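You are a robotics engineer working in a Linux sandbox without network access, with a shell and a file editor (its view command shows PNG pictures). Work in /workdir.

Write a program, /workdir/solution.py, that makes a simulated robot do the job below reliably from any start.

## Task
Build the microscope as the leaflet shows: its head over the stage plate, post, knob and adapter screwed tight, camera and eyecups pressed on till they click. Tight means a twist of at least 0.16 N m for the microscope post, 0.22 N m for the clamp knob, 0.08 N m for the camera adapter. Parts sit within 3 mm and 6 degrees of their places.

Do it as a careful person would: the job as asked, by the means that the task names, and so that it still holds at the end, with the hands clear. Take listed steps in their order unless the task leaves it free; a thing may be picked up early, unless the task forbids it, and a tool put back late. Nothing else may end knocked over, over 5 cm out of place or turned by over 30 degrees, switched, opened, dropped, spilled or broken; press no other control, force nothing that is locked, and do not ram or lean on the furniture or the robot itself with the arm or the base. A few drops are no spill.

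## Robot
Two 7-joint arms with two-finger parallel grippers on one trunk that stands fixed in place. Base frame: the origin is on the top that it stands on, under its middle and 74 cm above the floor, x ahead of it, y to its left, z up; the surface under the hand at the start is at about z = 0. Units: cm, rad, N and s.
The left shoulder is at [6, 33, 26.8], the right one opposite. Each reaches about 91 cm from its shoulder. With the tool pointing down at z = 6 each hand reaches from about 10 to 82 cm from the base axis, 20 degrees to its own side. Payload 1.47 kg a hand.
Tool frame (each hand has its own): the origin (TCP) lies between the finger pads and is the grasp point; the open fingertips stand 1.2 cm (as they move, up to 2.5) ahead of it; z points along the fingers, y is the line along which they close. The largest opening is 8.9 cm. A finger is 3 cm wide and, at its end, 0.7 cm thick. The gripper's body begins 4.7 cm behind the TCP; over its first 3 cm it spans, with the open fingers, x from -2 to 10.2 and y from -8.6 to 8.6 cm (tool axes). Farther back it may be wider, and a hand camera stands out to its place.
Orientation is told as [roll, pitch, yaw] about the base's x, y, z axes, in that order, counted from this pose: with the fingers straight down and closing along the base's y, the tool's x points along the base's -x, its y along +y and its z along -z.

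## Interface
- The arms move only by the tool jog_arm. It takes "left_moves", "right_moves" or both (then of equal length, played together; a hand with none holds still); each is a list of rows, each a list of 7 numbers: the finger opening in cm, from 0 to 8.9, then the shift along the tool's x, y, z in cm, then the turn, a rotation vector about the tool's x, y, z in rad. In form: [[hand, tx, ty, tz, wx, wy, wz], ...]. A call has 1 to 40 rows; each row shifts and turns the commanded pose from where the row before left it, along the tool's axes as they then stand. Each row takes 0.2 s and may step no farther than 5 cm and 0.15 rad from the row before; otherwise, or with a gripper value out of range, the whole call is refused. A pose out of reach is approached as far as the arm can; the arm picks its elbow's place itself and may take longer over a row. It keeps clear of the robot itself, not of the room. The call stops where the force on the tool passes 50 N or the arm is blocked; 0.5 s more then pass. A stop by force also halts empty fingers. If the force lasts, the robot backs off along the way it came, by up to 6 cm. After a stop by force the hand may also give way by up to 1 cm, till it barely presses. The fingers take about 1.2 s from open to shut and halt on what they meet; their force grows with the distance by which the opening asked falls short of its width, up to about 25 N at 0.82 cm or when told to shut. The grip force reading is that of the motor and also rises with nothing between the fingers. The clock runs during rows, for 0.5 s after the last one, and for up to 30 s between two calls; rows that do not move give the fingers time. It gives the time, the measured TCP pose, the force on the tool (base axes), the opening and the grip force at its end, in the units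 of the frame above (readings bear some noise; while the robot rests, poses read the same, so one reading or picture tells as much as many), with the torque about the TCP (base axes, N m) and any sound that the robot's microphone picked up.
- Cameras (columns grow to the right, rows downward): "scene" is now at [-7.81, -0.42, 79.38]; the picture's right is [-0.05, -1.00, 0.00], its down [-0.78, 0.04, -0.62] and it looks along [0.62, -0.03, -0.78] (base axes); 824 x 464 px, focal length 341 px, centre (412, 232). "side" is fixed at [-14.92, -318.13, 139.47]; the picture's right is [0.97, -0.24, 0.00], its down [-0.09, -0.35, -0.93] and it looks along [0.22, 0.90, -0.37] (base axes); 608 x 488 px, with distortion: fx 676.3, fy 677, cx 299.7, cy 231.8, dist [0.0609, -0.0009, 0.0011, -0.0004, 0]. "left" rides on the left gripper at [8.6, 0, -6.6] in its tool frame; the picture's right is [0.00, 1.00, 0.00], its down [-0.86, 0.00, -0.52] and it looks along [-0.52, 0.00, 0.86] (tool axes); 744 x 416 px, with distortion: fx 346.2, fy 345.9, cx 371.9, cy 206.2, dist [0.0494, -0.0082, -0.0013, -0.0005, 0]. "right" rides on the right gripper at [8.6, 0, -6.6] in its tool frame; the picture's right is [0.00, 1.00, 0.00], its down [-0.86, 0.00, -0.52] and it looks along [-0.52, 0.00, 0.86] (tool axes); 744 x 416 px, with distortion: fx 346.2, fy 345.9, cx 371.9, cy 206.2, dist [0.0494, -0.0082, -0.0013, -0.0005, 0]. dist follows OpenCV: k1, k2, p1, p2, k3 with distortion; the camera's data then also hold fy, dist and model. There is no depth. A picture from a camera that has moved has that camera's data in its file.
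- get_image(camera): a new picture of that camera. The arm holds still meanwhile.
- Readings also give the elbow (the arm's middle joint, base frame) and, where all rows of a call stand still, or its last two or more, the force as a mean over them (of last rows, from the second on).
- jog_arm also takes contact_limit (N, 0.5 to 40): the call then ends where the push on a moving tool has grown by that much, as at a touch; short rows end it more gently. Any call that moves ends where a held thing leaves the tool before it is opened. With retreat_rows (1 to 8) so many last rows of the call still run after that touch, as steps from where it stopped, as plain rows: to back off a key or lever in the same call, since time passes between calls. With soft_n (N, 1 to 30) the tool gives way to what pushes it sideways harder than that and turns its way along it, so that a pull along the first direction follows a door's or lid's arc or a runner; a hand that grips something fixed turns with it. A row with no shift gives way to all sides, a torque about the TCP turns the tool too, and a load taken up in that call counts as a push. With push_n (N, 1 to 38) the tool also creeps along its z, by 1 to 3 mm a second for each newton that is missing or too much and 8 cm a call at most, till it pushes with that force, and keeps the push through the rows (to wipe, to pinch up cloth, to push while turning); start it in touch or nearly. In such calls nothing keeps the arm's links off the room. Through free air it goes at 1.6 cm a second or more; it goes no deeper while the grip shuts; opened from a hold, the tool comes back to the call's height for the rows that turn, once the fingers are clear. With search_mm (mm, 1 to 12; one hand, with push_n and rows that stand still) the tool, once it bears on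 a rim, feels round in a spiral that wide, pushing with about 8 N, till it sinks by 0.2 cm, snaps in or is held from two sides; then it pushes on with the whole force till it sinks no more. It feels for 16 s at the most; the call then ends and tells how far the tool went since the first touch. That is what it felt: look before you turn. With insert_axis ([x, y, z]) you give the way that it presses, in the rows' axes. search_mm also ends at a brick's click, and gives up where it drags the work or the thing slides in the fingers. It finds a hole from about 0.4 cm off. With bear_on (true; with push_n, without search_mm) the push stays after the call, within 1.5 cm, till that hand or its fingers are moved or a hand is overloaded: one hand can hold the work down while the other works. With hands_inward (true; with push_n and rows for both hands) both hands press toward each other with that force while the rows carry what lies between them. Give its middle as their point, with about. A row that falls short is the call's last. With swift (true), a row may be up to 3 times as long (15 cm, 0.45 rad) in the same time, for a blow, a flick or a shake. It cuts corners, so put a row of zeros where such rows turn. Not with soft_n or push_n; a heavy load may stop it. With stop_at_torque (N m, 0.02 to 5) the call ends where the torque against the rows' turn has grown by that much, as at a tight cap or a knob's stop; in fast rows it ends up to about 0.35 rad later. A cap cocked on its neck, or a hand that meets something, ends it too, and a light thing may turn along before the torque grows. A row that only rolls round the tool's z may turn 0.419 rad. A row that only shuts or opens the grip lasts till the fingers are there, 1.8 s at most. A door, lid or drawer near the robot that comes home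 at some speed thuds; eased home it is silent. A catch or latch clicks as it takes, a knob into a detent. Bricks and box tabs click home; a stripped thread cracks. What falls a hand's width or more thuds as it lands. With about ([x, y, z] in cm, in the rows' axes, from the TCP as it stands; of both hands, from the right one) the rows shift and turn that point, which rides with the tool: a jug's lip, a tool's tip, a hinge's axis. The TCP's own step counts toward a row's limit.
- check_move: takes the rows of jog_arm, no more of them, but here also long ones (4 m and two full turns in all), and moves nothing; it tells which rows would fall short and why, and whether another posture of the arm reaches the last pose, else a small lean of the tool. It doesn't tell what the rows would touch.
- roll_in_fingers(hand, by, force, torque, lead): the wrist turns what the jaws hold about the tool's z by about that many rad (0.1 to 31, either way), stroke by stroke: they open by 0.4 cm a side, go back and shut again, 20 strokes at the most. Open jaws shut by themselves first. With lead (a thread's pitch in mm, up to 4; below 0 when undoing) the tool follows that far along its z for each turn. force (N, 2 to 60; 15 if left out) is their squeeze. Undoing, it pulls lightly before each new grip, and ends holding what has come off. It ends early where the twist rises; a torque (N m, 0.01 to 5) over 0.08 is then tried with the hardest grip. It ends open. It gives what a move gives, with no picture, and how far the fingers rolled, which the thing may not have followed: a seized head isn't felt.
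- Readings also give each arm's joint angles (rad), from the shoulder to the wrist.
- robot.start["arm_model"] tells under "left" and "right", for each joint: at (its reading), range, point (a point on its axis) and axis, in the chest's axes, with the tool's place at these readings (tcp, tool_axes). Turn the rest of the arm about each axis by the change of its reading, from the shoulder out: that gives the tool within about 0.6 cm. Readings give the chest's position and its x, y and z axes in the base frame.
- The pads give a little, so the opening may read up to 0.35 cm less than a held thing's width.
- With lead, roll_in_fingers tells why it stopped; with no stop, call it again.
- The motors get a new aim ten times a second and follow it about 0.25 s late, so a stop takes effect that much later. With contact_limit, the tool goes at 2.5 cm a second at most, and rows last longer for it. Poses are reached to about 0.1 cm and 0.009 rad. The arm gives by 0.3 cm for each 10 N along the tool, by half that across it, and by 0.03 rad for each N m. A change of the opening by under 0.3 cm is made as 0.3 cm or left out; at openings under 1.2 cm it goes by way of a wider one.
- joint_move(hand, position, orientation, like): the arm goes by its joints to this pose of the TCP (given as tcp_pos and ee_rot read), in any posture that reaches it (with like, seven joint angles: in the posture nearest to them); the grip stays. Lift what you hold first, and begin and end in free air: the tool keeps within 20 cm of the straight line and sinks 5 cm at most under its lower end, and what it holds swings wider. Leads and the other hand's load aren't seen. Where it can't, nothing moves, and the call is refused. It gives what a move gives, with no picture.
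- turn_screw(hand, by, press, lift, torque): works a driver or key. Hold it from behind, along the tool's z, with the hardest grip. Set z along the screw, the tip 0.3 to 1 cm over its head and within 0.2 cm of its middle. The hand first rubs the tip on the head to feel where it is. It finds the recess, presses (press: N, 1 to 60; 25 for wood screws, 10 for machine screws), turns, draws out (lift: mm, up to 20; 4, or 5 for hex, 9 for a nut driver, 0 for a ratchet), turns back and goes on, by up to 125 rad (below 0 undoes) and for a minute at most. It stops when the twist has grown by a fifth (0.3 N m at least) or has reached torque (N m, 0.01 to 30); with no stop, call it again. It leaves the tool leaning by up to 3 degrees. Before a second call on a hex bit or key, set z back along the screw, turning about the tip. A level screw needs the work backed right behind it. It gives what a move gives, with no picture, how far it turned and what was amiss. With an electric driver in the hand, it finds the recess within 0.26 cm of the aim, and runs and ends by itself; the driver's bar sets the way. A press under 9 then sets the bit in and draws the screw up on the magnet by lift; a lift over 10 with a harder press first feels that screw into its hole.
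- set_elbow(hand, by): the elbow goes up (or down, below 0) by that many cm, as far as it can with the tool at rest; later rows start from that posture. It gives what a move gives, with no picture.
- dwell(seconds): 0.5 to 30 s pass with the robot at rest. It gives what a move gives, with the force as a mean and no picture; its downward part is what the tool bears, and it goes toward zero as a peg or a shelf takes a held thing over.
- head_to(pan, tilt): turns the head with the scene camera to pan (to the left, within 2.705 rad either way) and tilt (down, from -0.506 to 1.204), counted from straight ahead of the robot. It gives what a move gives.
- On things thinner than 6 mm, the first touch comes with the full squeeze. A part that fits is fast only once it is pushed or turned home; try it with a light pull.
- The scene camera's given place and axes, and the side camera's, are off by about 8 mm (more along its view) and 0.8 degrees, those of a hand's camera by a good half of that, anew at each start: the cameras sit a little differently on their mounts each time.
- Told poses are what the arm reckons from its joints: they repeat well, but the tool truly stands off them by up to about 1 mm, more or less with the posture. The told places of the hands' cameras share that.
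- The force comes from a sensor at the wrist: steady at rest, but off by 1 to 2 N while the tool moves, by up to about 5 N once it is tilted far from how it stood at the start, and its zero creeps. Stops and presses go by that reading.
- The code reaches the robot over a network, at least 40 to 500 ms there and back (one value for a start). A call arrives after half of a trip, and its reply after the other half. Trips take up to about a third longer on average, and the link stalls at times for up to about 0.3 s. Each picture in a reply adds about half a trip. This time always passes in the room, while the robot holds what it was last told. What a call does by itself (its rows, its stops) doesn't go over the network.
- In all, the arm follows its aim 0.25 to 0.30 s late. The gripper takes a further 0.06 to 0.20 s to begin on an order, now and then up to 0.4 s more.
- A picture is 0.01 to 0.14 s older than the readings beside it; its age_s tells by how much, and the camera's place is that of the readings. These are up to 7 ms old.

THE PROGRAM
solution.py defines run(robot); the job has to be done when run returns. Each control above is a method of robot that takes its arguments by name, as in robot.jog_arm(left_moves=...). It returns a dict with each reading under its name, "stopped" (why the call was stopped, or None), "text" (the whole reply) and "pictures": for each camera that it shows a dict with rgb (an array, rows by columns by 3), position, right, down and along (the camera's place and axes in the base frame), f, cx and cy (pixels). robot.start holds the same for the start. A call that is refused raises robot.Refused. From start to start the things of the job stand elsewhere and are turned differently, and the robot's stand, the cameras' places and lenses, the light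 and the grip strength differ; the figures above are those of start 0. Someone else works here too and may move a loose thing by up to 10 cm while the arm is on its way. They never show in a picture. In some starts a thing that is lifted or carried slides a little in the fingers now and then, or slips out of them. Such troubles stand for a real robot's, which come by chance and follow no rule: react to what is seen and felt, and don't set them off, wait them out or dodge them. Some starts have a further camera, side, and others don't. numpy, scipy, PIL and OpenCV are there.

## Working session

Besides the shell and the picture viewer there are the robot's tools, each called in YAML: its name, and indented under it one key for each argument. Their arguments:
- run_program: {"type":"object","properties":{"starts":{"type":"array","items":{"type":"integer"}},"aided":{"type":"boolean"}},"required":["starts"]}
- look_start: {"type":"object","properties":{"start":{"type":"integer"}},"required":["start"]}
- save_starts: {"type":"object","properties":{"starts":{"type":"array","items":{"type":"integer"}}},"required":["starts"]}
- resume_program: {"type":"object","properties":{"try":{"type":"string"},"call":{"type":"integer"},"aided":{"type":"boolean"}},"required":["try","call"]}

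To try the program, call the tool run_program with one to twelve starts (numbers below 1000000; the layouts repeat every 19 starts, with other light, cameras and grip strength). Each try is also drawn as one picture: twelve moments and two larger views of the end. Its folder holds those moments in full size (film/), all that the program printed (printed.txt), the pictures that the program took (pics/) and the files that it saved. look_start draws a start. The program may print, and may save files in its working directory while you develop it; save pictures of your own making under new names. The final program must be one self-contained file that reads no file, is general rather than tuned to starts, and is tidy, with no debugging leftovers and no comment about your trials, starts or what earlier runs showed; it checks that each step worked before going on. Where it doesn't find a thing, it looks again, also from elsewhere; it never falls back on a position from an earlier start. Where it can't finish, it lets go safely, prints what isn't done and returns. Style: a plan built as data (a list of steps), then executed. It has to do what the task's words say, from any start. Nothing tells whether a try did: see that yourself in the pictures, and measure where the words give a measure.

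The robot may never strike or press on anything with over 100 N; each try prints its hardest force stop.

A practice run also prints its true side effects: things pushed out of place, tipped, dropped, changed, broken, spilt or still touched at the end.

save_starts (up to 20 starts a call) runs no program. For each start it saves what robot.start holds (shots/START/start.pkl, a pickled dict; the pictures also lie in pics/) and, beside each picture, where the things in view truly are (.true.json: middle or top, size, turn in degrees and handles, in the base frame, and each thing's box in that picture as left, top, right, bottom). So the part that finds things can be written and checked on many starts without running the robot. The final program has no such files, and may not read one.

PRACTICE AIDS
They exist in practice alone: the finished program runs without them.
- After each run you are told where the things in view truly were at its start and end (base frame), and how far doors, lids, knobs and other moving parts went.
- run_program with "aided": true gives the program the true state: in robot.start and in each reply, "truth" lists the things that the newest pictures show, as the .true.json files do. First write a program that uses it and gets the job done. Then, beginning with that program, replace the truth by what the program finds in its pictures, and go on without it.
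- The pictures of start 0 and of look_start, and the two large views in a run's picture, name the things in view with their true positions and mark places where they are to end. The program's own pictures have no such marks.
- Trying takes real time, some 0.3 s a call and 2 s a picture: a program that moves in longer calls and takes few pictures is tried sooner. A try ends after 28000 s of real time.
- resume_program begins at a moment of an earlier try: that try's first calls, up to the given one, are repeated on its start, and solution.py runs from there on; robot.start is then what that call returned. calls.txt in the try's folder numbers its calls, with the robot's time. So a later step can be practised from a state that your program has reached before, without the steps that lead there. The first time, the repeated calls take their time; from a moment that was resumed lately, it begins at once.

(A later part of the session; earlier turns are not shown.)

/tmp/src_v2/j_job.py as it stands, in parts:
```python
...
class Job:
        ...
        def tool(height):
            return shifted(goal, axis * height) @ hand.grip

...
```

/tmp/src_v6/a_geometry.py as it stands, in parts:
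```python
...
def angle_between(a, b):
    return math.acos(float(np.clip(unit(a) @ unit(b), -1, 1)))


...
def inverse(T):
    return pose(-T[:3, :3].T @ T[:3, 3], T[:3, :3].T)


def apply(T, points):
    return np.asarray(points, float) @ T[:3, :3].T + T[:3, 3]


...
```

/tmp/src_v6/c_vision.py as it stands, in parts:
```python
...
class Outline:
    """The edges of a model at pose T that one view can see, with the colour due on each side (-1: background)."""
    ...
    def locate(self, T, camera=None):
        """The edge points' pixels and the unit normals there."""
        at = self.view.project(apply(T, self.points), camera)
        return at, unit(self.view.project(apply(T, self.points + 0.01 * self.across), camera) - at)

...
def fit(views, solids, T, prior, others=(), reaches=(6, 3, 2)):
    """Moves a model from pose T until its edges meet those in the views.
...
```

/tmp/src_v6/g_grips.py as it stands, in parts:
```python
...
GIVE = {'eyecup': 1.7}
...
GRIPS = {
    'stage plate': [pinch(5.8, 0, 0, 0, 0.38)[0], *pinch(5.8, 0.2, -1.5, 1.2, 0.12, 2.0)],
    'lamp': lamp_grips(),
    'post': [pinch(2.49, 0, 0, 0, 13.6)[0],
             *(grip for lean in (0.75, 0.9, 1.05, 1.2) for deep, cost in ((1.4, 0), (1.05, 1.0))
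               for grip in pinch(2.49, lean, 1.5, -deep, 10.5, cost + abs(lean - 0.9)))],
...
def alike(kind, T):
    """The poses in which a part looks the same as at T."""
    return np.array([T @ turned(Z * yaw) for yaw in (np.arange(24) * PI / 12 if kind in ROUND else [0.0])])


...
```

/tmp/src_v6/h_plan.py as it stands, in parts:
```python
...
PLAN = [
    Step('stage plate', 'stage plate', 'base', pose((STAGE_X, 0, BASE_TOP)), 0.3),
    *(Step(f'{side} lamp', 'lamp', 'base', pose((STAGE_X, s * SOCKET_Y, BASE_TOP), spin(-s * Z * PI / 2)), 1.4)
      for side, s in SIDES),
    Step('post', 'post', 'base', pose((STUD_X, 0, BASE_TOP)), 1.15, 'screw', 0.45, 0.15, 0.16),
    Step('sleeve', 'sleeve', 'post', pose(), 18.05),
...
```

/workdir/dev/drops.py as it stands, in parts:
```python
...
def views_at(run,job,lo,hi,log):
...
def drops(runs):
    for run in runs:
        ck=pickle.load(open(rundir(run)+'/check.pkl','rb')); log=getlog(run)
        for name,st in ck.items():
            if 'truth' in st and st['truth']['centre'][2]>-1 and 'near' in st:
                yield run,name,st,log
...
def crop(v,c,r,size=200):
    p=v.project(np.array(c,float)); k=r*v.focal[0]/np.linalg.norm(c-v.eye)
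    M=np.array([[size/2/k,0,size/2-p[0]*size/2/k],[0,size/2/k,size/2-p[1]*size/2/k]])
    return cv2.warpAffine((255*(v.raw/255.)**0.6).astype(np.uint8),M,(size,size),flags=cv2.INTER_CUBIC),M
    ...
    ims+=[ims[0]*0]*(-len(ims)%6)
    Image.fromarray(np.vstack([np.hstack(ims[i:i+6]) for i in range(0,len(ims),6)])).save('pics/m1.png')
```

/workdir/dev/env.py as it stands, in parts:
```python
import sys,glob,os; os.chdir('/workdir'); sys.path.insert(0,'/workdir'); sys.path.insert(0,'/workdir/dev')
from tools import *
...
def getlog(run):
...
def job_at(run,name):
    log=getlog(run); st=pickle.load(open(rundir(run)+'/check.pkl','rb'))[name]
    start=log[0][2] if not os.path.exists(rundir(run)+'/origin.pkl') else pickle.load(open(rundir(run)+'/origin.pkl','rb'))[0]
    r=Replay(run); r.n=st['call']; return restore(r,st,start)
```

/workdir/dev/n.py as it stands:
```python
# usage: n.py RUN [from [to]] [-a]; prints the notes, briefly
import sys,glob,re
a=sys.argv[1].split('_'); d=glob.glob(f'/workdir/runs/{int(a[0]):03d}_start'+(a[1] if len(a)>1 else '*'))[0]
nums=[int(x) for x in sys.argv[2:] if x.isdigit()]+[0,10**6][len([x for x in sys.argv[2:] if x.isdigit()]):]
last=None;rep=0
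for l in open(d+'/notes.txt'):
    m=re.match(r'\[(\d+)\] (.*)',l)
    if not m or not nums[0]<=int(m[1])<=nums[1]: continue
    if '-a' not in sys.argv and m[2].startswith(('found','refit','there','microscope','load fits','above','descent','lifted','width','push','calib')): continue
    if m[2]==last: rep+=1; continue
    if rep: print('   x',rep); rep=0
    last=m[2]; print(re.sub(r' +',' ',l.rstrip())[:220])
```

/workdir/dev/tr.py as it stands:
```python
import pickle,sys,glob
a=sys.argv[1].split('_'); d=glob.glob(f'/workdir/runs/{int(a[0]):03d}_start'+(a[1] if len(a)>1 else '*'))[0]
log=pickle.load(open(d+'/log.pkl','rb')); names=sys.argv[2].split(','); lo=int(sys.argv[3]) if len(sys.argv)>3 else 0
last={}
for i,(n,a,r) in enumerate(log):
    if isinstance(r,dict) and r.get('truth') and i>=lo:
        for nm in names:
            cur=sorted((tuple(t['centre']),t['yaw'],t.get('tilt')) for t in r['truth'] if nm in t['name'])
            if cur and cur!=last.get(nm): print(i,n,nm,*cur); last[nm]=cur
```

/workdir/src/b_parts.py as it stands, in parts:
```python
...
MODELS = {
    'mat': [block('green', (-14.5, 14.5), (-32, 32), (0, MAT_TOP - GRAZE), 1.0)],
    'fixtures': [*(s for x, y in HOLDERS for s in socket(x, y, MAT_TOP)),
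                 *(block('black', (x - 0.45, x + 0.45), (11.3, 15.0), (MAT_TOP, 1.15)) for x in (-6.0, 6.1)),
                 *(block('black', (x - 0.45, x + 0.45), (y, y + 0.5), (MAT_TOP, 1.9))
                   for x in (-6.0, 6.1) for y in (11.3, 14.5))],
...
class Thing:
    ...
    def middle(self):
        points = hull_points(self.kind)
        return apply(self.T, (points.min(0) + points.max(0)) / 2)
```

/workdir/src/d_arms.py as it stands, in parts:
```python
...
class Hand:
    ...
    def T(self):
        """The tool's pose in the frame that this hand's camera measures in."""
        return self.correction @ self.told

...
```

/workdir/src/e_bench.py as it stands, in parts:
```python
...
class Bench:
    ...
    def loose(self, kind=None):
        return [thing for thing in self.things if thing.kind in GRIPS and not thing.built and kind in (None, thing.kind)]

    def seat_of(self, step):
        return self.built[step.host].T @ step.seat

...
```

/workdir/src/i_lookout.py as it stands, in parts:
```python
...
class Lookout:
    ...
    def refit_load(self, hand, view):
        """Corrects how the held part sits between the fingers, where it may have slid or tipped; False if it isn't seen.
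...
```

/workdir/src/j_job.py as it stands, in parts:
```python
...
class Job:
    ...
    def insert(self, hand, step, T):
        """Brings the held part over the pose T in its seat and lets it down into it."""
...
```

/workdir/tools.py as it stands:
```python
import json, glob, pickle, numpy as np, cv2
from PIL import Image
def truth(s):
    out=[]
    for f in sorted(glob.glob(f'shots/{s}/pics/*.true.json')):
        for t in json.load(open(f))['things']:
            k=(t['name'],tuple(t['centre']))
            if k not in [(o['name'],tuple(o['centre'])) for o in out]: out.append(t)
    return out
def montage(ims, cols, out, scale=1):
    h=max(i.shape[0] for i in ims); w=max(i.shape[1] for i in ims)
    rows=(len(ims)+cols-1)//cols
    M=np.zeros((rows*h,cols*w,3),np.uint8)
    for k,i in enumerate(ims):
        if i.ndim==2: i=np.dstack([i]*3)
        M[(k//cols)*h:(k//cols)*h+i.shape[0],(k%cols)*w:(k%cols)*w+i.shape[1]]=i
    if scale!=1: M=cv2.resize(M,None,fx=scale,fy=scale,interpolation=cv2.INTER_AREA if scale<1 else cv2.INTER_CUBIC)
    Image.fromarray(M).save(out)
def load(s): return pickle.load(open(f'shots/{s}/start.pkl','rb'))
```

run_program:
  starts: [72,73,74,75,78,79]
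  aided: true

```text
start 72: the program ran to its end; ended at 1442 s after 634 calls; force stops 0; side effects: none; picture: runs/031_start72/film.png
truly, at the start (base frame, cm): stage plate middle [24.8, 35.3, 0.4], turned -130.0 degrees; spot lamp middle [65.4, -6.8, 0.8], turned -157.0 degrees; spot lamp middle [28.3, -25.5, 0.8], turned -26.0 degrees; spacer sleeve middle [52.0, -13.5, 6.2], turned -1.0 degrees; focus arm middle [40.9, -13.5, 3.7], turned 90.0 degrees; microscope head middle [40.2, -24.2, 6.6], turned 90.0 degrees; eyepiece middle [36.5, 21.5, 3.2], turned 90.0 degrees; eyepiece middle [43.0, 21.5, 3.2], turned 90.0 degrees; microscope post middle [46.3, 15.1, 2.4], turned 90.0 degrees; clamp knob middle [38.7, 36.6, 1.0], turned 136.0 degrees; eyecup middle [49.7, 21.5, 1.5], turned 90.0 degrees; eyecup middle [56.5, 21.5, 1.5], turned 90.0 degrees; camera adapter middle [62.0, 27.1, 2.4], turned -56.0 degrees; microscope camera middle [64.1, 17.6, 1.9], turned -9.0 degrees; microscope base middle [46.5, 2.0, 2.2], turned 90.0 degrees; work tray middle [46.5, 2.0, 1.1], turned 90.0 degrees
truly, at the end (base frame, cm): stage plate middle [47.0, 2.0, 2.7], turned -159.0 degrees; spot lamp middle [47.0, 6.9, 6.1], turned -90.0 degrees; spot lamp middle [47.0, -3.0, 6.1], turned 90.0 degrees; spacer sleeve middle [38.6, 1.9, 7.8], turned 25.0 degrees; focus arm middle [43.4, 1.9, 16.3], turned 90.0 degrees; microscope head middle [49.1, 2.0, 17.0], turned 90.0 degrees; eyepiece middle [54.3, 5.1, 22.3], turned -66.0 degrees; eyepiece middle [54.3, -1.1, 22.4], turned 147.0 degrees; microscope post middle [38.6, 1.9, 11.4], turned 149.0 degrees; clamp knob middle [38.6, 1.9, 20.2], turned 154.0 degrees; eyecup middle [56.3,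 -1.1, 24.1], turned 114.0 degrees; eyecup middle [56.2, 5.1, 24.2], turned 91.0 degrees; camera adapter middle [46.9, 2.0, 21.8], turned -174.0 degrees; microscope camera middle [46.9, 2.0, 24.8], turned -63.0 degrees
The microscope is built.
cpu 135

start 73: the program ran to its end; ended at 1454 s after 643 calls; force stops 0; side effects: none; picture: runs/031_start73/film.png
truly, at the start (base frame, cm): stage plate middle [32.0, 29.9, 0.4], turned -40.0 degrees; spot lamp middle [70.5, -6.2, 0.8], turned 166.0 degrees; spot lamp middle [66.1, 9.0, 1.5], turned 137.0 degrees; spacer sleeve middle [61.5, -13.5, 6.2], turned 90.0 degrees; focus arm middle [45.9, -13.5, 3.7], turned 90.0 degrees; microscope head middle [41.6, -25.5, 6.6], turned -175.0 degrees; eyepiece middle [39.6, 20.9, 3.2], turned 82.0 degrees; eyepiece middle [48.0, 21.5, 3.2], turned 90.0 degrees; microscope post middle [51.3, 15.2, 2.4], turned 90.0 degrees; clamp knob middle [60.3, 40.2, 1.0], turned 92.0 degrees; eyecup middle [54.7, 21.5, 1.5], turned 90.0 degrees; eyecup middle [63.2, 22.0, 1.5], turned 59.0 degrees; camera adapter middle [70.0, 22.2, 1.9], turned -15.0 degrees; microscope camera middle [49.3, 38.8, 1.9], turned -163.0 degrees; microscope base middle [51.5, 2.0, 2.2], turned 90.0 degrees; work tray middle [51.5, 2.0, 1.1], turned 90.0 degrees
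truly, at the end (base frame, cm): stage plate middle [52.0, 2.0, 2.7], turned -70.0 degrees; spot lamp middle [52.0, 6.9, 6.1], turned -90.0 degrees; spot lamp middle [52.0, -3.0, 6.1], turned 90.0 degrees; spacer sleeve middle [43.5, 1.9, 7.8], turned 105.0 degrees; focus arm middle [48.4, 1.9, 16.3], turned 90.0 degrees; microscope head middle [54.2, 2.0, 17.0], turned 90.0 degrees; eyepiece middle [59.3, -1.1, 22.3], turned -166.0 degrees; eyepiece middle [59.4, 5.1, 22.4], turned 156.0 degrees; microscope post middle [43.6, 1.9, 11.4], turned -30.0 degrees; clamp knob middle [43.6, 1.9, 20.2], turned 59.0 degrees; eyecup middle [61.3, 5.0, 24.2], turned 90.0 degrees; eyecup middle [61.2, -1.1, 24.2], turned 19.0 degrees; camera adapter middle [52.0, 2.0, 21.8], turned -44.0 degrees; microscope camera middle [52.0, 2.0, 24.8], turned 135.0 degrees
The microscope is built.
cpu 158

start 74: the program ran to its end; ended at 1676 s after 680 calls; force stops 0; side effects: none; picture: runs/031_start74/film.png
truly, at the start (base frame, cm): stage plate middle [48.2, 22.7, 1.1], turned 168.0 degrees; spot lamp middle [69.3, -26.7, 1.1], turned 94.0 degrees; spot lamp middle [59.1, -31.8, 1.5], turned 175.0 degrees; spacer sleeve middle [55.8, -23.5, 6.2], turned 1.0 degrees; focus arm middle [45.9, -23.5, 3.7], turned 90.0 degrees; microscope head middle [39.7, -39.7, 6.6], turned 52.0 degrees; eyepiece middle [41.5, 11.5, 3.2], turned 90.0 degrees; eyepiece middle [48.0, 11.5, 3.2], turned 90.0 degrees; microscope post middle [51.3, 5.1, 2.4], turned 90.0 degrees; clamp knob middle [69.9, -7.6, 1.0], turned 166.0 degrees; eyecup middle [54.0, 10.9, 1.5], turned 99.0 degrees; eyecup middle [61.5, 11.5, 1.5], turned 90.0 degrees; camera adapter middle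 [54.9, 21.8, 2.6], turned -84.0 degrees; microscope camera middle [64.5, 19.9, 2.6], turned -22.0 degrees; microscope base middle [51.5, -8.0, 2.2], turned 90.0 degrees; work tray middle [51.5, -8.0, 1.1], turned 90.0 degrees
truly, at the end (base frame, cm): stage plate middle [52.1, -8.1, 2.7], turned 138.0 degrees; spot lamp middle [52.1, -3.1, 6.1], turned -90.0 degrees; spot lamp middle [52.1, -13.0, 6.1], turned 90.0 degrees; spacer sleeve middle [43.7, -8.0, 7.8], turned -16.0 degrees; focus arm middle [48.5, -8.0, 16.3], turned 90.0 degrees; microscope head middle [54.2, -8.0, 17.0], turned 90.0 degrees; eyepiece middle [59.3, -11.1, 22.3], turned 126.0 degrees; eyepiece middle [59.3, -5.0, 22.3], turned 111.0 degrees; microscope post middle [43.7, -8.0, 11.4], turned 87.0 degrees; clamp knob middle [43.7, -8.0, 20.2], turned 28.0 degrees; eyecup middle [61.2, -5.0, 24.2], turned 115.0 degrees; eyecup middle [61.2, -11.1, 24.2], turned 116.0 degrees; camera adapter middle [52.0, -8.0, 21.8], turned -69.0 degrees; microscope camera middle [52.0, -8.0, 24.8], turned -173.0 degrees
The microscope is built.
cpu 155

start 75: the program ran to its end; ended at 1367 s after 582 calls; force stops 0; side effects: none; picture: runs/031_start75/film.png
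truly, at the start (base frame, cm): stage plate middle [40.2, 19.9, 1.1], turned 106.0 degrees; spot lamp middle [71.1, -17.8, 0.8], turned 92.0 degrees; spot lamp middle [69.7, -2.1, 0.8], turned -56.0 degrees; spacer sleeve middle [58.2, -22.6, 6.2], turned 88.0 degrees; focus arm middle [45.9, -23.5, 3.7], turned 90.0 degrees; microscope head middle [43.1, -37.8, 6.6], turned -20.0 degrees; eyepiece middle [41.5, 11.5, 3.2], turned 90.0 degrees; eyepiece middle [48.0, 11.5, 3.2], turned 90.0 degrees; microscope post middle [51.2, 5.2, 2.4], turned 90.0 degrees; clamp knob middle [60.4, 19.1, 1.7], turned 143.0 degrees; eyecup middle [54.7, 11.5, 1.5], turned 90.0 degrees; eyecup middle [61.5, 11.5, 1.5], turned 90.0 degrees; camera adapter middle [56.6, 30.0, 1.9], turned 168.0 degrees; microscope camera middle [70.3, 15.1, 1.9], turned 120.0 degrees; microscope base middle [51.5, -8.0, 2.2], turned 90.0 degrees; work tray middle [51.5, -8.0, 1.1], turned 90.0 degrees
truly, at the end (base frame, cm): stage plate middle [52.1, -8.0, 2.7], turned 45.0 degrees; spot lamp middle [52.1, -12.9, 6.1], turned 90.0 degrees; spot lamp middle [52.1, -3.0, 6.1], turned -90.0 degrees; spacer sleeve middle [43.6, -8.0, 7.8], turned 88.0 degrees; focus arm middle [48.5, -8.0, 16.3], turned 89.0 degrees; microscope head middle [54.2, -8.1, 17.0], turned 90.0 degrees; eyepiece middle [59.3, -11.2, 22.3], turned 116.0 degrees; eyepiece middle [59.3, -5.0, 22.3], turned 111.0 degrees; microscope post middle [43.7, -8.0, 11.4], turned 91.0 degrees; clamp knob middle [43.7, -8.0, 20.2], turned 107.0 degrees; eyecup middle [61.2, -5.0, 24.2], turned 82.0 degrees; eyecup middle [61.2, -11.2, 24.2], turned 116.0 degrees; camera adapter middle [52.0, -8.1, 21.8], turned 169.0 degrees; microscope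 camera middle [52.0, -8.1, 24.8], turned 165.0 degrees
The microscope is built.
cpu 139

start 78: the program ran to its end; ended at 1896 s after 804 calls; force stops 0; side effects: none; picture: runs/031_start78/film.png
truly, at the start (base frame, cm): stage plate middle [63.6, 40.8, 0.4], turned -37.0 degrees; spot lamp middle [68.2, -22.1, 0.8], turned 145.0 degrees; spot lamp middle [66.4, -12.6, 1.4], turned 153.0 degrees; spacer sleeve middle [61.5, -13.5, 6.2], turned 90.0 degrees; focus arm middle [45.9, -13.5, 3.7], turned 90.0 degrees; microscope head middle [44.0, -25.3, 6.6], turned -17.0 degrees; eyepiece middle [41.5, 21.5, 3.2], turned 90.0 degrees; eyepiece middle [48.0, 21.5, 3.2], turned 90.0 degrees; microscope post middle [51.3, 15.2, 2.4], turned 90.0 degrees; clamp knob middle [42.2, 37.4, 1.0], turned -158.0 degrees; eyecup middle [54.7, 21.5, 1.5], turned 90.0 degrees; eyecup middle [62.5, 21.0, 1.5], turned 121.0 degrees; camera adapter middle [59.6, 28.2, 2.6], turned 67.0 degrees; microscope camera middle [43.3, 27.9, 2.6], turned -70.0 degrees; microscope leaflet middle [21.4, -1.9, 13.3], turned 86.0 degrees; microscope base middle [51.5, 2.0, 2.2], turned 90.0 degrees
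truly, at the end (base frame, cm): stage plate middle [51.8, 1.9, 2.7], turned -65.0 degrees; spot lamp middle [51.8, 6.9, 6.1], turned -89.0 degrees; spot lamp middle [51.9, -3.0, 6.1], turned 91.0 degrees; spacer sleeve middle [43.4, 1.8, 7.8], turned 104.0 degrees; focus arm middle [48.3, 1.9, 16.3], turned 90.0 degrees; microscope head middle [54.0, 2.0, 17.0], turned 91.0 degrees; eyepiece middle [59.1, 5.1, 22.3], turned -32.0 degrees; eyepiece middle [59.1, -1.0, 22.3], turned -144.0 degrees; clamp knob middle [43.4, 1.9, 20.2], turned -153.0 degrees; eyecup middle [61.0, -1.0, 24.2], turned 93.0 degrees; eyecup middle [61.0, 5.1, 24.2], turned 119.0 degrees; camera adapter middle [51.8, 2.0, 21.8], turned 97.0 degrees; microscope camera middle [51.8, 2.0, 24.8], turned -103.0 degrees
The microscope is built.
cpu 213

start 79: the program ran to its end; ended at 1514 s after 639 calls; force stops 0; side effects: none; picture: runs/031_start79/film.png
truly, at the start (base frame, cm): stage plate middle [29.9, 30.9, 0.4], turned 142.0 degrees; spot lamp middle [54.2, -29.8, 1.6], turned 82.0 degrees; spot lamp middle [70.1, -20.8, 0.8], turned 1.0 degrees; spacer sleeve middle [61.2, -14.5, 6.2], turned 48.0 degrees; focus arm middle [45.9, -13.5, 3.7], turned 90.0 degrees; microscope head middle [41.7, -26.6, 6.6], turned 4.0 degrees; eyepiece middle [41.5, 21.5, 3.2], turned 90.0 degrees; eyepiece middle [48.0, 21.5, 3.2], turned 90.0 degrees; microscope post middle [51.3, 15.1, 2.4], turned 90.0 degrees; clamp knob middle [70.4, 19.9, 1.0], turned 26.0 degrees; eyecup middle [53.3, 21.5, 1.5], turned 86.0 degrees; eyecup middle [61.5, 21.5, 1.5], turned 90.0 degrees; camera adapter middle [47.0, 38.3, 1.9], turned -86.0 degrees; microscope camera middle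 [70.3, -2.3, 1.9], turned -92.0 degrees; microscope base middle [51.5, 2.0, 2.2], turned 90.0 degrees; work tray middle [51.5, 2.0, 1.1], turned 90.0 degrees
truly, at the end (base frame, cm): stage plate middle [51.9, 2.0, 2.7], turned 143.0 degrees; spot lamp middle [51.9, -3.0, 6.1], turned 90.0 degrees; spot lamp middle [52.0, 6.9, 6.1], turned -90.0 degrees; spacer sleeve middle [43.6, 2.0, 7.8], turned 62.0 degrees; focus arm middle [48.4, 2.0, 16.3], turned 90.0 degrees; microscope head middle [54.1, 2.1, 17.0], turned 90.0 degrees; eyepiece middle [59.2, -1.0, 22.3], turned 139.0 degrees; eyepiece middle [59.3, 5.1, 22.3], turned 143.0 degrees; microscope post middle [43.6, 2.0, 11.4], turned -138.0 degrees; clamp knob middle [43.6, 2.0, 20.2], turned -31.0 degrees; eyecup middle [61.1, -1.1, 24.2], turned 103.0 degrees; eyecup middle [61.1, 5.1, 24.2], turned 91.0 degrees; camera adapter middle [51.9, 2.1, 21.8], turned -72.0 degrees; microscope camera middle [51.9, 2.1, 24.8], turned -107.0 degrees
The microscope is built.
cpu 178
```

```bash
cd /workdir && cp -r src /tmp/src_v7; for r in runs/031_*; do echo $r; grep 'TROUBLE\|STOP\|seek\|offset\|thud\|pop\|crack' $r/notes.txt | cut -c1-120 | tr '\n' '|' | sed 's/offset //g; s/TROUBLE/T:/g'; echo; done
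```

```text
runs/031_start72
[311] focus arm over the stage -0.20|[345] focus arm over the stage -0.07|[496] seek eyepiece [[-0.01 -0.01  1.  ] /  [47.97 14.06  0.67]] 0.33|[522] head straight -0.28|[536] head straight -0.16|[548] head straight 0.04|[618] head straight at the end 0.25|[633] head straight at the end -0.00|
runs/031_start73
[159] STOP jog_arm stopped in row 6 (left hand): the held thing left the tool; the commanded pose is now the measured on|[159] T: the lamp has slipped stopped in row 6 (left hand): the held thing left the tool; the commanded pose is now|[169] seek lamp [[ 1.    0.07  0.03] /  [37.76 28.66  1.43]] 0.61|[348] focus arm over the stage -0.06|[499] T: joint_move was refused: it found no way there; nothing moved None ['', '']|[512] T: joint_move was refused: it found no way there; nothing moved None ['', '']|[519] seek eyepiece [[-0.    0.01  1.  ] /  [39.69 20.88  0.76]] 0.51|[542] head straight -0.02|[613] head straight at the end 0.49|[627] head straight at the end 0.15|[641] head straight at the end 0.01|
runs/031_start74
[106] T: the lamp is not where it was None ['', '']|[112] seek lamp [[ 0.83 -0.56  0.02] /  [41.93 34.81  0.67]] 0.62|[396] focus arm over the stage 0.44|[426] focus arm over the stage 0.01|[582] head straight -0.32|[594] head straight -0.15|[606] head straight -0.09|[678] head straight at the end 0.03|
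runs/031_start75
[209] seek post [[ 1.   -0.04  0.03] /  [41.35 42.5   7.96]] 0.24|[221] T: the post is held askew None ['', '']|[349] focus arm over the stage -0.13|[498] head straight -0.60|[510] head straight -0.05|[580] head straight at the end -0.11|
runs/031_start78
[80] STOP jog_arm stopped in row 5 (right hand): the held thing left the tool; the commanded pose is now the measured on|[80] T: the lamp has slipped stopped in row 5 (right hand): the held thing left the tool; the commanded pose is now|[89] seek lamp [[  0.6    0.8    0.03] /  [ 66.48 -26.31   0.64]] 0.54|[178] T: the right hand finds no way with the lamp None ['', '']|[363] focus arm over the stage -0.25|[393] focus arm over the stage -0.06|[474] STOP jog_arm stopped in row 7 (right hand): the held thing left the tool; the commanded pose is now the measured o|[474] T: the camera has slipped stopped in row 7 (right hand): the held thing left the tool; the commanded pose is |[483] seek camera [[ 0.    0.    1.  ] /  [43.33 27.9   0.68]] 0.53|[500] STOP joint_move stopped (left hand): the held thing left the tool; the commanded pose is now the measured one|[500] T: the camera has slipped stopped (left hand): the held thing left the tool; the commanded pose is now the me|[510] seek camera [[-0.   -0.    1.  ] /  [43.5  27.65  0.72]] 0.59|[592] T: the fingers missed the eyepiece None ['', '']|[599] seek eyepiece [[-0.82 -0.57 -0.01] /  [58.08 28.5   2.29]] 0.57|[632] head straight -0.29|[648] head straight -0.18|[660] head straight 0.02|[693] T: the left eyecup does not go in None ['', '']|[777] head straight at the end 0.24|[790] head straight at the end 0.15|[802] head straight at the end 0.03|
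runs/031_start79
[50] T: the right hand finds no way with the stage plate None ['', '']|[342] focus arm over the stage 0.03|[482] STOP jog_arm stopped in row 7 (right hand): the held thing left the tool; the commanded pose is now the measured o|[482] T: the eyepiece has slipped stopped in row 7 (right hand): the held thing left the tool; the commanded pose i|[493] seek eyepiece [[-0.    0.01  1.  ] /  [41.67 21.56  0.82]] 0.51|[497] seek eyepiece [[-0.01 -0.    1.  ] /  [41.71 21.61  0.74]] 0.47|[532] head straight -0.17|[548] head straight -0.06|[622] head straight at the end 0.25|[636] head straight at the end 0.14|
```

View /workdir/runs/031_start78/film.png

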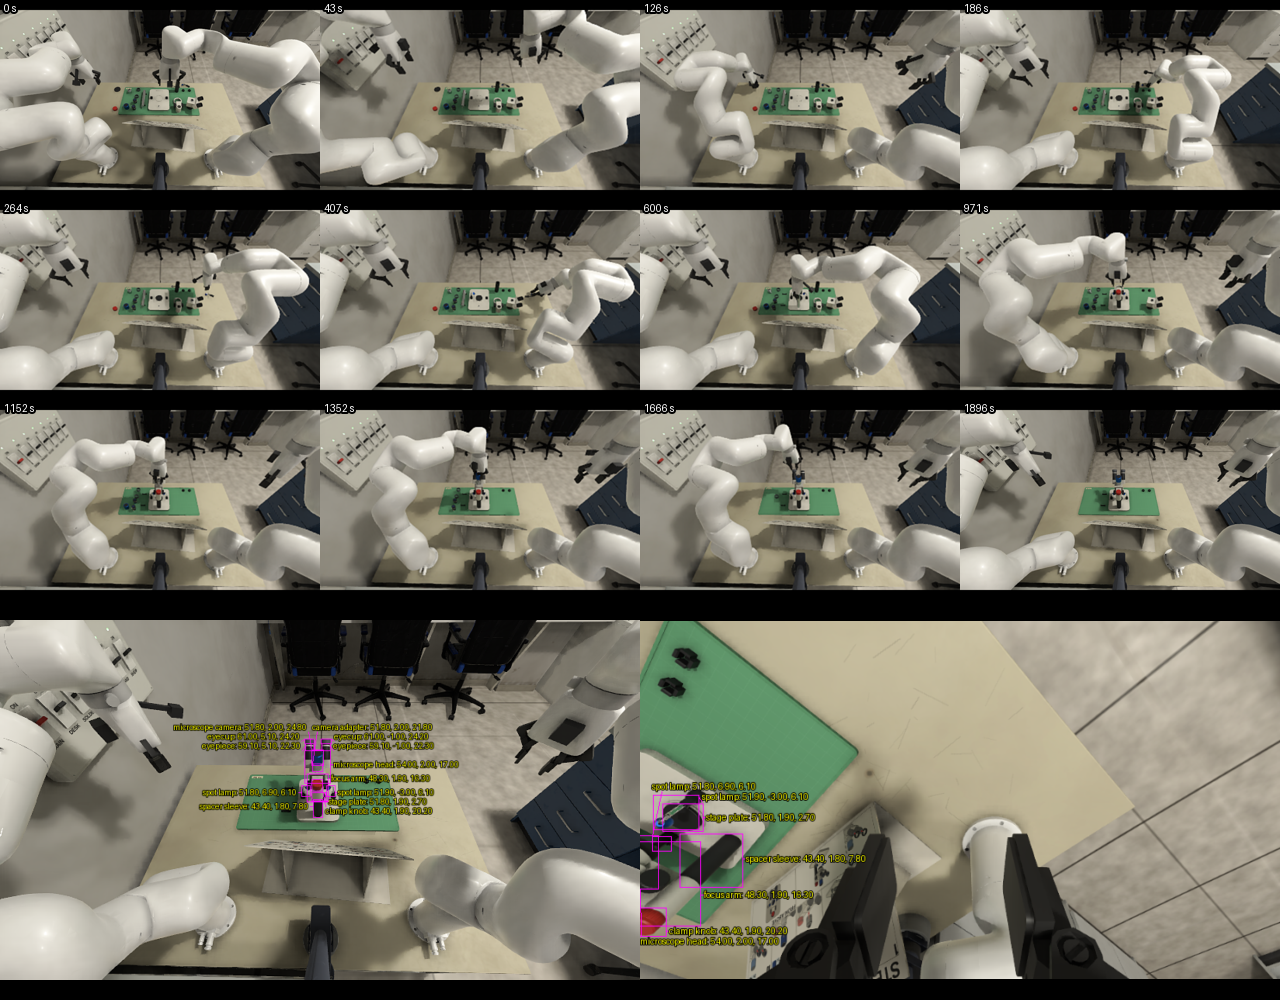

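```bash
cd /workdir && python3 dev/n.py 31_78 578 612 -a | grep -v 'load fits' | cut -c1-150; python3 dev/tr.py 31_78 eyepiece 520 | cut -c1-130 | awk '$1>570 && $1<600'; echo; python3 dev/n.py 31_78 676 694 -a | grep -v 'load fits' | cut -c1-170; python3 dev/tr.py 31_78 eyecup 670 | cut -c1-130 | awk '$1<695'
```

```text
[583] refit eyepiece [ 0.04 -0.09 0.1 ] up [ 0. -0. 1.] 0.40
[583] leg eyepiece 2.31 right 5 1.10 [57.44 -1.19 20.63] True
[588] there eyepiece [ 0. 0.04 -0.01] 0.29
[588] refit eyepiece [-0. -0.02 -0.02] up [-0. 0.01 1. ] 0.33
[590] descent [0.01 0. 0.1 ] [-0.1 0.3 -0.3]
[591] there eyepiece [0.07 0.04 0. ] 0.00
[592] TROUBLE the fingers missed the eyepiece None ['', '']
[592] leg eyepiece 2.75 left 7 1.25 [57.44 -1.19 20.63] True
[599] refit eyepiece [-0.03 0.05 -0.03] up [0.01 0.01 1. ] 0.00
[599] seek eyepiece [[-0.82 -0.57 -0.01] / [58.08 28.5 2.29]] 0.57
[599] refit eyepiece [ 0. -0. 0.] up [-1. -0. -0.01] 0.56
[599] leg eyepiece 4.05 right 10 1.40 [57.44 -1.19 20.63] True
[608] refit eyepiece [-0.13 0.17 -0.02] up [-1. -0. -0.] 0.51
[608] leg eyepiece 4.04 right 10 1.40 [57.44 -1.19 20.63] True
[610] there eyepiece [-0.02 0.02 -0. ] 0.65
[610] refit eyepiece [-0. 0. 0.02] up [ 0.97 -0.26 -0.01] 0.58
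[612] descent [-0.02 0.04 -0.14] [-1.2 -0.1 2.1]
589 jog_arm eyepiece ((56.0, 27.2, 2.3), 126.0, 90) ((59.4, 5.0, 22.3), -55.0, 45)

[680] == left eyecup hover t 1642.90
[681] sight [-0.04 0.12 0.04] 0.41
[681] sight [-0.04 0.13 0.04] 0.02
[682] above the force on the tool changed by as much as was asked; the commanded pose now lies on the row's line [-0.06 0.08 1.78] [0.4 0.3 0.2] 3.32
[684] press [-0.02 -0.05 1.22] [2.8 0.8 1.6] 3.32
[685] press [-0.01 -0.03 1.21] [2.9 0.8 1.4] 3.32
[686] search [ 0.37 -0.24 0.85] [6.4 0.2 4.3] 3.32
[688] sight [-0.11 0.4 -0.01] 0.34
[688] sight [-0.14 0.42 0.01] 0.02
[689] above [0.01 0.04 1.01] [0.3 0.6 0.2] 3.32
[691] press [ 0.14 -0.03 0.96] [3. 0.1 2. ] 3.32
[692] search [0.09 0.06 0.82] [7.3 2.3 6.1] 3.32
[693] TROUBLE the left eyecup does not go in None ['', '']
670 get_image eyecup ((54.7, 21.5, 1.5), 90.0, 0) ((62.5, 21.0, 1.5), 121.0, 0)
674 jog_arm eyecup ((54.7, 21.5, 1.5), 90.0, 0) ((62.6, 20.9, 1.5), 126.0, 0)
675 jog_arm eyecup ((54.7, 21.5, 1.5), 90.0, 0) ((62.3, 21.0, 5.5), 129.0, 10)
676 get_image eyecup ((54.7, 21.5, 1.5), 90.0, 0) ((62.3, 21.0, 5.5), 129.0, 11)
677 joint_move eyecup ((54.7, 21.5, 1.5), 90.0, 0) ((70.9, 13.8, 11.1), 127.0, 33)
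678 joint_move eyecup ((54.7, 21.5, 1.5), 90.0, 0) ((63.8, 5.0, 26.9), 112.0, 56)
679 get_image eyecup ((54.7, 21.5, 1.5), 90.0, 0) ((63.8, 5.0, 26.9), 113.0, 56)
680 jog_arm eyecup ((54.7, 21.5, 1.5), 90.0, 0) ((61.9, 5.1, 25.0), 112.0, 57)
682 jog_arm eyecup ((54.7, 21.5, 1.5), 90.0, 0) ((61.7, 5.1, 24.8), 114.0, 54)
683 jog_arm eyecup ((54.7, 21.5, 1.5), 90.0, 0) ((61.4, 5.1, 24.4), 114.0, 54)
684 jog_arm eyecup ((54.7, 21.5, 1.5), 90.0, 0) ((61.3, 5.2, 24.4), 115.0, 53)
686 jog_arm eyecup ((54.7, 21.5, 1.5), 90.0, 0) ((60.9, 5.4, 24.4), 123.0, 43)
687 jog_arm eyecup ((54.7, 21.5, 1.5), 90.0, 0) ((61.6, 5.4, 25.0), 123.0, 44)
689 jog_arm eyecup ((54.7, 21.5, 1.5), 90.0, 0) ((61.1, 5.4, 24.3), 121.0, 44)
690 jog_arm eyecup ((54.7, 21.5, 1.5), 90.0, 0) ((61.1, 5.5, 24.4), 121.0, 43)
692 jog_arm eyecup ((54.7, 21.5, 1.5), 90.0, 0) ((61.0, 5.4, 24.3), 121.0, 43)
693 jog_arm eyecup ((54.7, 21.5, 1.5), 90.0, 0) ((61.6, 5.1, 24.7), 120.0, 44)
```

```bash
cd /workdir && cat > dev/t44.py <<'EOF'
import sys; sys.path.insert(0,'/workdir/dev')
from drops import *
def note(*a): pass
import env; env.note=note
ims=[]; GIVE.clear()
for d in sorted(glob.glob('runs/02[5-7]_*')+glob.glob('runs/031_*')):
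    run=d[5:].replace('start',''); ck=pickle.load(open(d+'/check.pkl','rb')); log=getlog(run)
    for name in ('left eyecup hover','right eyecup hover'):
        if name not in ck: continue
        job=job_at(run,name); h=[h for h in job.hands if h.load][0]; n=ck[name]['call']+1
        v=views_at(run,job,n-1,n,log)[0]; h.readings.update(log[n][2])
        was=v.tool@inverse(h.grip); mid=lambda T: apply(T,0.74*Z)
        c=min((t for t in log[n][2]['truth'] if t['name']=='eyecup'),key=lambda t:np.linalg.norm(t['centre']-mid(was)))
        tb=[t for t in log[n][2]['truth'] if t['name']=='camera adapter']
        off=np.array(tb[0]['centre'])-job.bench.built['camera adapter'].middle() if tb else np.zeros(3)
        C=np.array(c['centre'])-off
        ok=job.lookout.refit_load(h,v); now=v.tool@inverse(h.grip); R=job.bench.seat_of([s for s in PLAN if s.name==name[:-6]][0])[:3,:3]
        st=fit([v],MODELS['eyecup'],now,np.eye(6)[:,:1]*1e-3,(),(2,))[1]
        print(run,name[0],'w%.1f'%h.width,'lean%.2f'%angle_between(h.grip[:3,2],-Z),'err',(mid(was)-C)@R,'tilt',c.get('tilt'),'| refit',(mid(now)-C)@R,'%.0f'%np.degrees(np.arccos(now[2,2])),'%.2f'%st)
        if len(ims)<16:
            im,M=crop(v,C,3.0,150)
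            for T,col in((was,(255,255,0)),(now,(255,0,0))):
                for p in Outline(v,MODELS['eyecup'],T).locate(T)[0][::2]: cv2.circle(im,tuple((M@np.r_[p,1]).astype(int)),0,col,-1)
            ims.append(im)
Image.fromarray(np.vstack([np.hstack(ims[i:i+8]) for i in range(0,len(ims),8)])).save('pics/m1.png')
EOF
python3 dev/t44.py
```

```text
025_38 l w2.8 lean1.02 err [0.   0.02 0.15] tilt 53 | refit [ 0.09 -0.01  0.08] 50 0.27
025_38 r w3.0 lean0.86 err [-0.38 -0.01  0.06] tilt 50 | refit [-0.18  0.05 -0.08] 49 0.43
025_39 l w2.7 lean0.80 err [-0.19  0.01  0.12] tilt 55 | refit [-0.19  0.01  0.12] 46 0.07
025_39 r w2.7 lean0.82 err [-0.06 -0.    0.14] tilt 48 | refit [-0.05  0.    0.12] 48 0.30
026_42 l w2.6 lean0.83 err [ 0.06  0.01 -0.  ] tilt 47 | refit [ 0.    0.04 -0.04] 47 0.40
026_42 r w2.7 lean0.67 err [-0.06 -0.25  0.18] tilt 54 | refit [ 0.1  -0.14  0.12] 40 0.27
026_43 l w2.6 lean0.97 err [-0.26 -0.11  0.03] tilt 52 | refit [-0.24 -0.14  0.01] 47 0.27
026_43 r w2.8 lean0.80 err [0.1  0.07 0.43] tilt 57 | refit [0.1  0.07 0.43] 47 0.11
026_44 l w2.7 lean0.80 err [-0.01  0.04  0.25] tilt 55 | refit [-0.01  0.04  0.25] 46 0.12
026_44 r w3.0 lean0.98 err [-0.1  -0.08  0.15] tilt 51 | refit [ 0.01 -0.1   0.12] 47 0.29
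026_45 l w2.7 lean0.86 err [-0.17  0.28  0.18] tilt 47 | refit [-0.11  0.22  0.1 ] 49 0.25
026_45 r w3.1 lean0.96 err [-0.   -0.02  0.16] tilt 48 | refit [ 0.04 -0.02  0.16] 47 0.42
026_46 l w2.8 lean1.04 err [-0.32  0.28  0.01] tilt 52 | refit [-0.16  0.25 -0.39] 50 0.33
026_46 r w2.7 lean0.93 err [-0.14  0.31  0.05] tilt 46 | refit [ 0.04  0.03 -0.29] 45 0.36
027_47 l w2.8 lean0.80 err [-0.04  0.06  0.05] tilt 46 | refit [0.01 0.05 0.04] 46 0.25
027_47 r w2.9 lean0.81 err [ 0.07 -0.04  0.05] tilt 46 | refit [ 0.07 -0.06  0.04] 46 0.29
027_48 l w2.3 lean0.98 err [-0.05 -0.04  0.12] tilt 50 | refit [ 0.   -0.06  0.08] 47 0.24
027_48 r w2.9 lean1.02 err [-0.08  0.05  0.13] tilt 50 | refit [-0.05 -0.01  0.04] 48 0.30
027_50 l w3.0 lean1.05 err [-0.08 -0.05  0.15] tilt 52 | refit [-0.02 -0.08  0.03] 51 0.40
027_50 r w2.8 lean1.04 err [-0.02  0.11  0.12] tilt 49 | refit [-0.02  0.1  -0.  ] 48 0.35
027_51 l w2.8 lean1.11 err [-0.08  0.01  0.09] tilt 46 | refit [-0.01  0.01  0.09] 46 0.33
027_51 r w2.8 lean0.83 err [0.08 0.05 0.27] tilt 58 | refit [0.1  0.03 0.23] 48 0.22
031_72 l w2.8 lean0.85 err [-0.08  0.    0.02] tilt 46 | refit [-0.01 -0.02 -0.03] 48 0.29
031_72 r w2.9 lean0.80 err [ 0.05 -0.02  0.27] tilt 56 | refit [ 0.13 -0.01  0.27] 46 0.22
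031_73 l w2.8 lean1.01 err [-0.09  0.03  0.02] tilt 52 | refit [ 0.03 -0.   -0.2 ] 49 0.24
031_73 r w2.9 lean0.95 err [-0.03 -0.04  0.03] tilt 49 | refit [ 0.02 -0.07  0.02] 46 0.32
031_74 l w2.8 lean1.12 err [-0.13  0.06  0.03] tilt 47 | refit [0.01 0.01 0.03] 47 0.38
031_74 r w3.0 lean0.86 err [-0.15 -0.12  0.12] tilt 50 | refit [ 0.08 -0.07  0.01] 49 0.41
031_75 l w2.8 lean0.99 err [-0.2   0.06  0.07] tilt 51 | refit [-0.11 -0.01  0.02] 48 0.30
031_75 r w2.8 lean0.68 err [-0.07 -0.04  0.19] tilt 48 | refit [0.18 0.06 0.31] 39 0.23
031_78 l w3.1 lean1.12 err [ 0.04 -0.01  0.16] tilt 48 | refit [ 0.06 -0.03  0.14] 47 0.43
031_78 r w2.7 lean1.00 err [ 0.13 -0.14 -0.1 ] tilt 49 | refit [ 0.05 -0.11 -0.16] 49 0.32
031_79 l w2.7 lean0.99 err [-0.09  0.05  0.01] tilt 52 | refit [-0.07  0.02 -0.05] 48 0.29
031_79 r w3.3 lean1.13 err [-0.07  0.08  0.1 ] tilt 48 | refit [-0.01  0.07  0.08] 48 0.43
```

View /workdir/pics/m1.png

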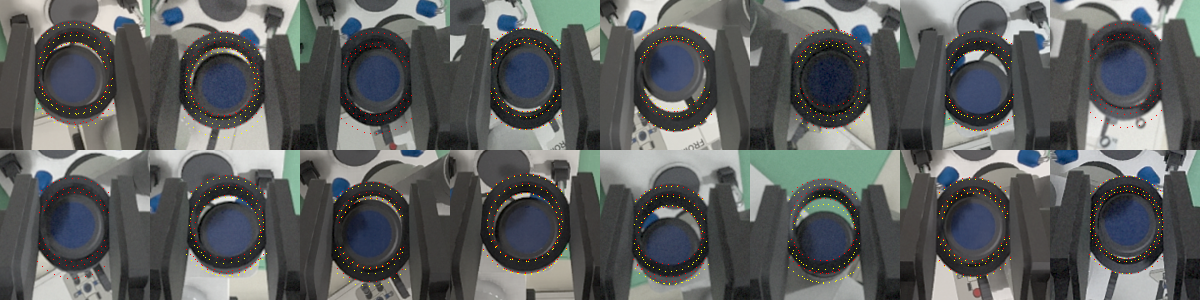

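```bash
cd /workdir && cat > dev/t45.py <<'EOF'
import sys; sys.path.insert(0,'/workdir/dev')
from drops import *
import env; env.note=lambda *a:None
ims=[]; GIVE.clear()
for d in sorted(glob.glob('runs/02[6-7]_*')+glob.glob('runs/031_*')):
    run=d[5:].replace('start',''); ck=pickle.load(open(d+'/check.pkl','rb')); log=getlog(run)
    for name in ('left eyecup hover','right eyecup hover'):
        if name not in ck: continue
        job=job_at(run,name); h=[h for h in job.hands if h.load][0]; n=ck[name]['call']+1
        if run=='031_78' and name[0]=='l': n=681; h=job.hands[0] if log[n][1]['camera']=='left' else job.hands[1]; h.load=job.bench.loose('eyecup')[0]; h.grip=GRIPS['eyecup'][int([l for l in open(d+'/notes.txt') if 'leg eyecup' in l][1].split()[5])].T; fix=True
        else: fix=False
        calls=[i for i in range(n-12,n+1) if log[i][0]=='get_image' and log[i][1]['camera']==h.side][-3:]
        if fix:
            v=views_at(run,job,calls[0]-1,calls[0],log)[0]; h.grip=min((T@h.grip for T in alike('eyecup',np.eye(4))),key=lambda g:0)
        out=[]; g0=h.grip
        for i in calls:
            v=views_at(run,job,i-1,i,log)[0]; mid=lambda T: apply(T,0.74*Z)
            was=v.tool@inverse(g0); c=min((t for t in log[i][2]['truth'] if t['name']=='eyecup'),key=lambda t:np.linalg.norm(t['centre']-mid(was)))
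            ok=job.lookout.refit_load(h,v); now=v.tool@inverse(h.grip)
            st=fit([v],MODELS['eyecup'],now,np.eye(6)[:,:1]*1e-3,(),(2,))[1]
            out.append('%.2f>%.2f t%d/%d s%.2f'%(np.linalg.norm(mid(was)-c['centre']),np.linalg.norm(mid(now)-c['centre']),c.get('tilt',0),np.degrees(np.arccos(min(1,now[2,2]))),st))
            if len(ims)<15 and run in('031_78','031_72') or run=='027_51' and len(ims)<6:
                im,M=crop(v,np.array(c['centre']),3.0,150)
                for T,col in((was,(255,255,0)),(now,(255,0,0))):
                    for p in Outline(v,MODELS['eyecup'],T).locate(T)[0][::2]: cv2.circle(im,tuple((M@np.r_[p,1]).astype(int)),0,col,-1)
                ims.append(im)
        print(run,name[0],' | '.join(out))
ims+=[ims[0]*0]*(-len(ims)%6)
Image.fromarray(np.vstack([np.hstack(ims[i:i+6]) for i in range(0,len(ims),6)])).save('pics/m1.png')
EOF
python3 dev/t45.py
```

```text
026_42 l 5.53>5.53 t0/0 s0.01 | 0.25>0.20 t0/1 s0.26 | 0.10>0.16 t47/47 s0.38
026_42 r 6.94>6.94 t0/0 s0.01 | 0.28>0.24 t0/0 s0.37 | 0.33>0.16 t54/46 s0.25
026_43 l 5.40>5.40 t0/0 s0.01 | 0.06>0.04 t0/1 s0.41 | 0.24>0.19 t52/47 s0.25
026_43 r 6.79>6.79 t0/1 s0.01 | 0.07>0.08 t0/1 s0.34 | 0.37>0.34 t57/48 s0.10
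026_44 l 7.17>7.17 t0/1 s0.00 | 0.18>0.15 t0/0 s0.36 | 0.30>0.18 t55/47 s0.17
026_44 r 7.22>7.22 t0/1 s0.01 | 0.13>0.08 t0/0 s0.39 | 0.32>0.14 t51/49 s0.39
026_45 l 7.26>7.26 t0/0 s0.00 | 0.10>0.07 t0/1 s0.41 | 0.25>0.13 t47/46 s0.25
026_45 r 7.23>7.23 t0/0 s0.00 | 0.10>0.11 t0/0 s0.42 | 0.17>0.15 t48/46 s0.42
026_46 l 7.14>7.14 t0/0 s0.01 | 0.11>0.08 t0/0 s0.35 | 0.29>0.24 t52/50 s0.32
026_46 r 7.21>7.21 t0/0 s0.01 | 0.08>0.09 t0/0 s0.36 | 0.39>0.32 t46/45 s0.36
027_47 l 0.13>0.13 t0/0 s0.12 | 0.12>0.12 t46/46 s0.12 | 0.18>0.13 t46/46 s0.25
027_47 r 0.17>0.17 t1/2 s0.13 | 0.08>0.08 t46/45 s0.18 | 0.09>0.11 t46/46 s0.29
027_48 l 0.20>0.20 t0/0 s0.15 | 0.17>0.17 t46/45 s0.15 | 0.24>0.21 t50/47 s0.24
027_48 r 0.24>0.24 t2/0 s0.09 | 0.19>0.19 t48/46 s0.10 | 0.26>0.20 t50/48 s0.30
027_50 l 0.10>0.10 t2/0 s0.08 | 0.23>0.23 t45/45 s0.09 | 0.21>0.09 t52/50 s0.40
027_50 r 0.15>0.15 t2/0 s0.09 | 0.23>0.23 t47/45 s0.14 | 0.25>0.13 t49/47 s0.35
027_51 l 0.21>0.21 t2/1 s0.10 | 0.17>0.17 t47/45 s0.10 | 0.18>0.11 t46/46 s0.33
027_51 r 0.23>0.23 t2/0 s0.12 | 0.23>0.23 t47/46 s0.13 | 0.21>0.17 t58/47 s0.22
031_72 l 0.19>0.19 t0/0 s0.10 | 0.27>0.27 t45/45 s0.09 | 0.21>0.15 t46/48 s0.29
031_72 r 0.24>0.24 t0/1 s0.06 | 0.29>0.29 t47/46 s0.10 | 0.33>0.35 t56/45 s0.22
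031_73 l 0.15>0.15 t1/1 s0.08 | 0.23>0.23 t47/45 s0.09 | 0.18>0.10 t52/48 s0.24
031_73 r 0.13>0.13 t1/0 s0.11 | 0.09>0.09 t46/45 s0.11 | 0.16>0.16 t49/46 s0.32
031_74 l 0.26>0.26 t2/1 s0.08 | 0.27>0.27 t47/45 s0.11 | 0.19>0.05 t47/46 s0.38
031_74 r 0.31>0.31 t1/0 s0.09 | 0.28>0.28 t46/45 s0.11 | 0.28>0.08 t50/48 s0.41
031_75 l 0.30>0.30 t0/0 s0.06 | 0.31>0.31 t46/46 s0.14 | 0.28>0.23 t51/48 s0.30
031_75 r 0.36>0.36 t1/0 s0.08 | 0.32>0.32 t46/45 s0.11 | 0.32>0.31 t48/38 s0.23
031_78 l 1.06>1.06 t11/0 s0.09 | 1.00>1.00 t56/45 s0.11 | 0.94>0.12 t57/56 s0.38
031_78 r 0.13>0.13 t0/0 s0.09 | 0.13>0.13 t49/45 s0.10 | 0.10>0.18 t49/48 s0.32
031_79 l 0.07>0.07 t0/0 s0.08 | 0.20>0.20 t46/45 s0.13 | 0.14>0.08 t52/47 s0.29
031_79 r 0.14>0.14 t1/0 s0.07 | 0.24>0.24 t47/46 s0.10 | 0.21>0.18 t48/47 s0.43
```

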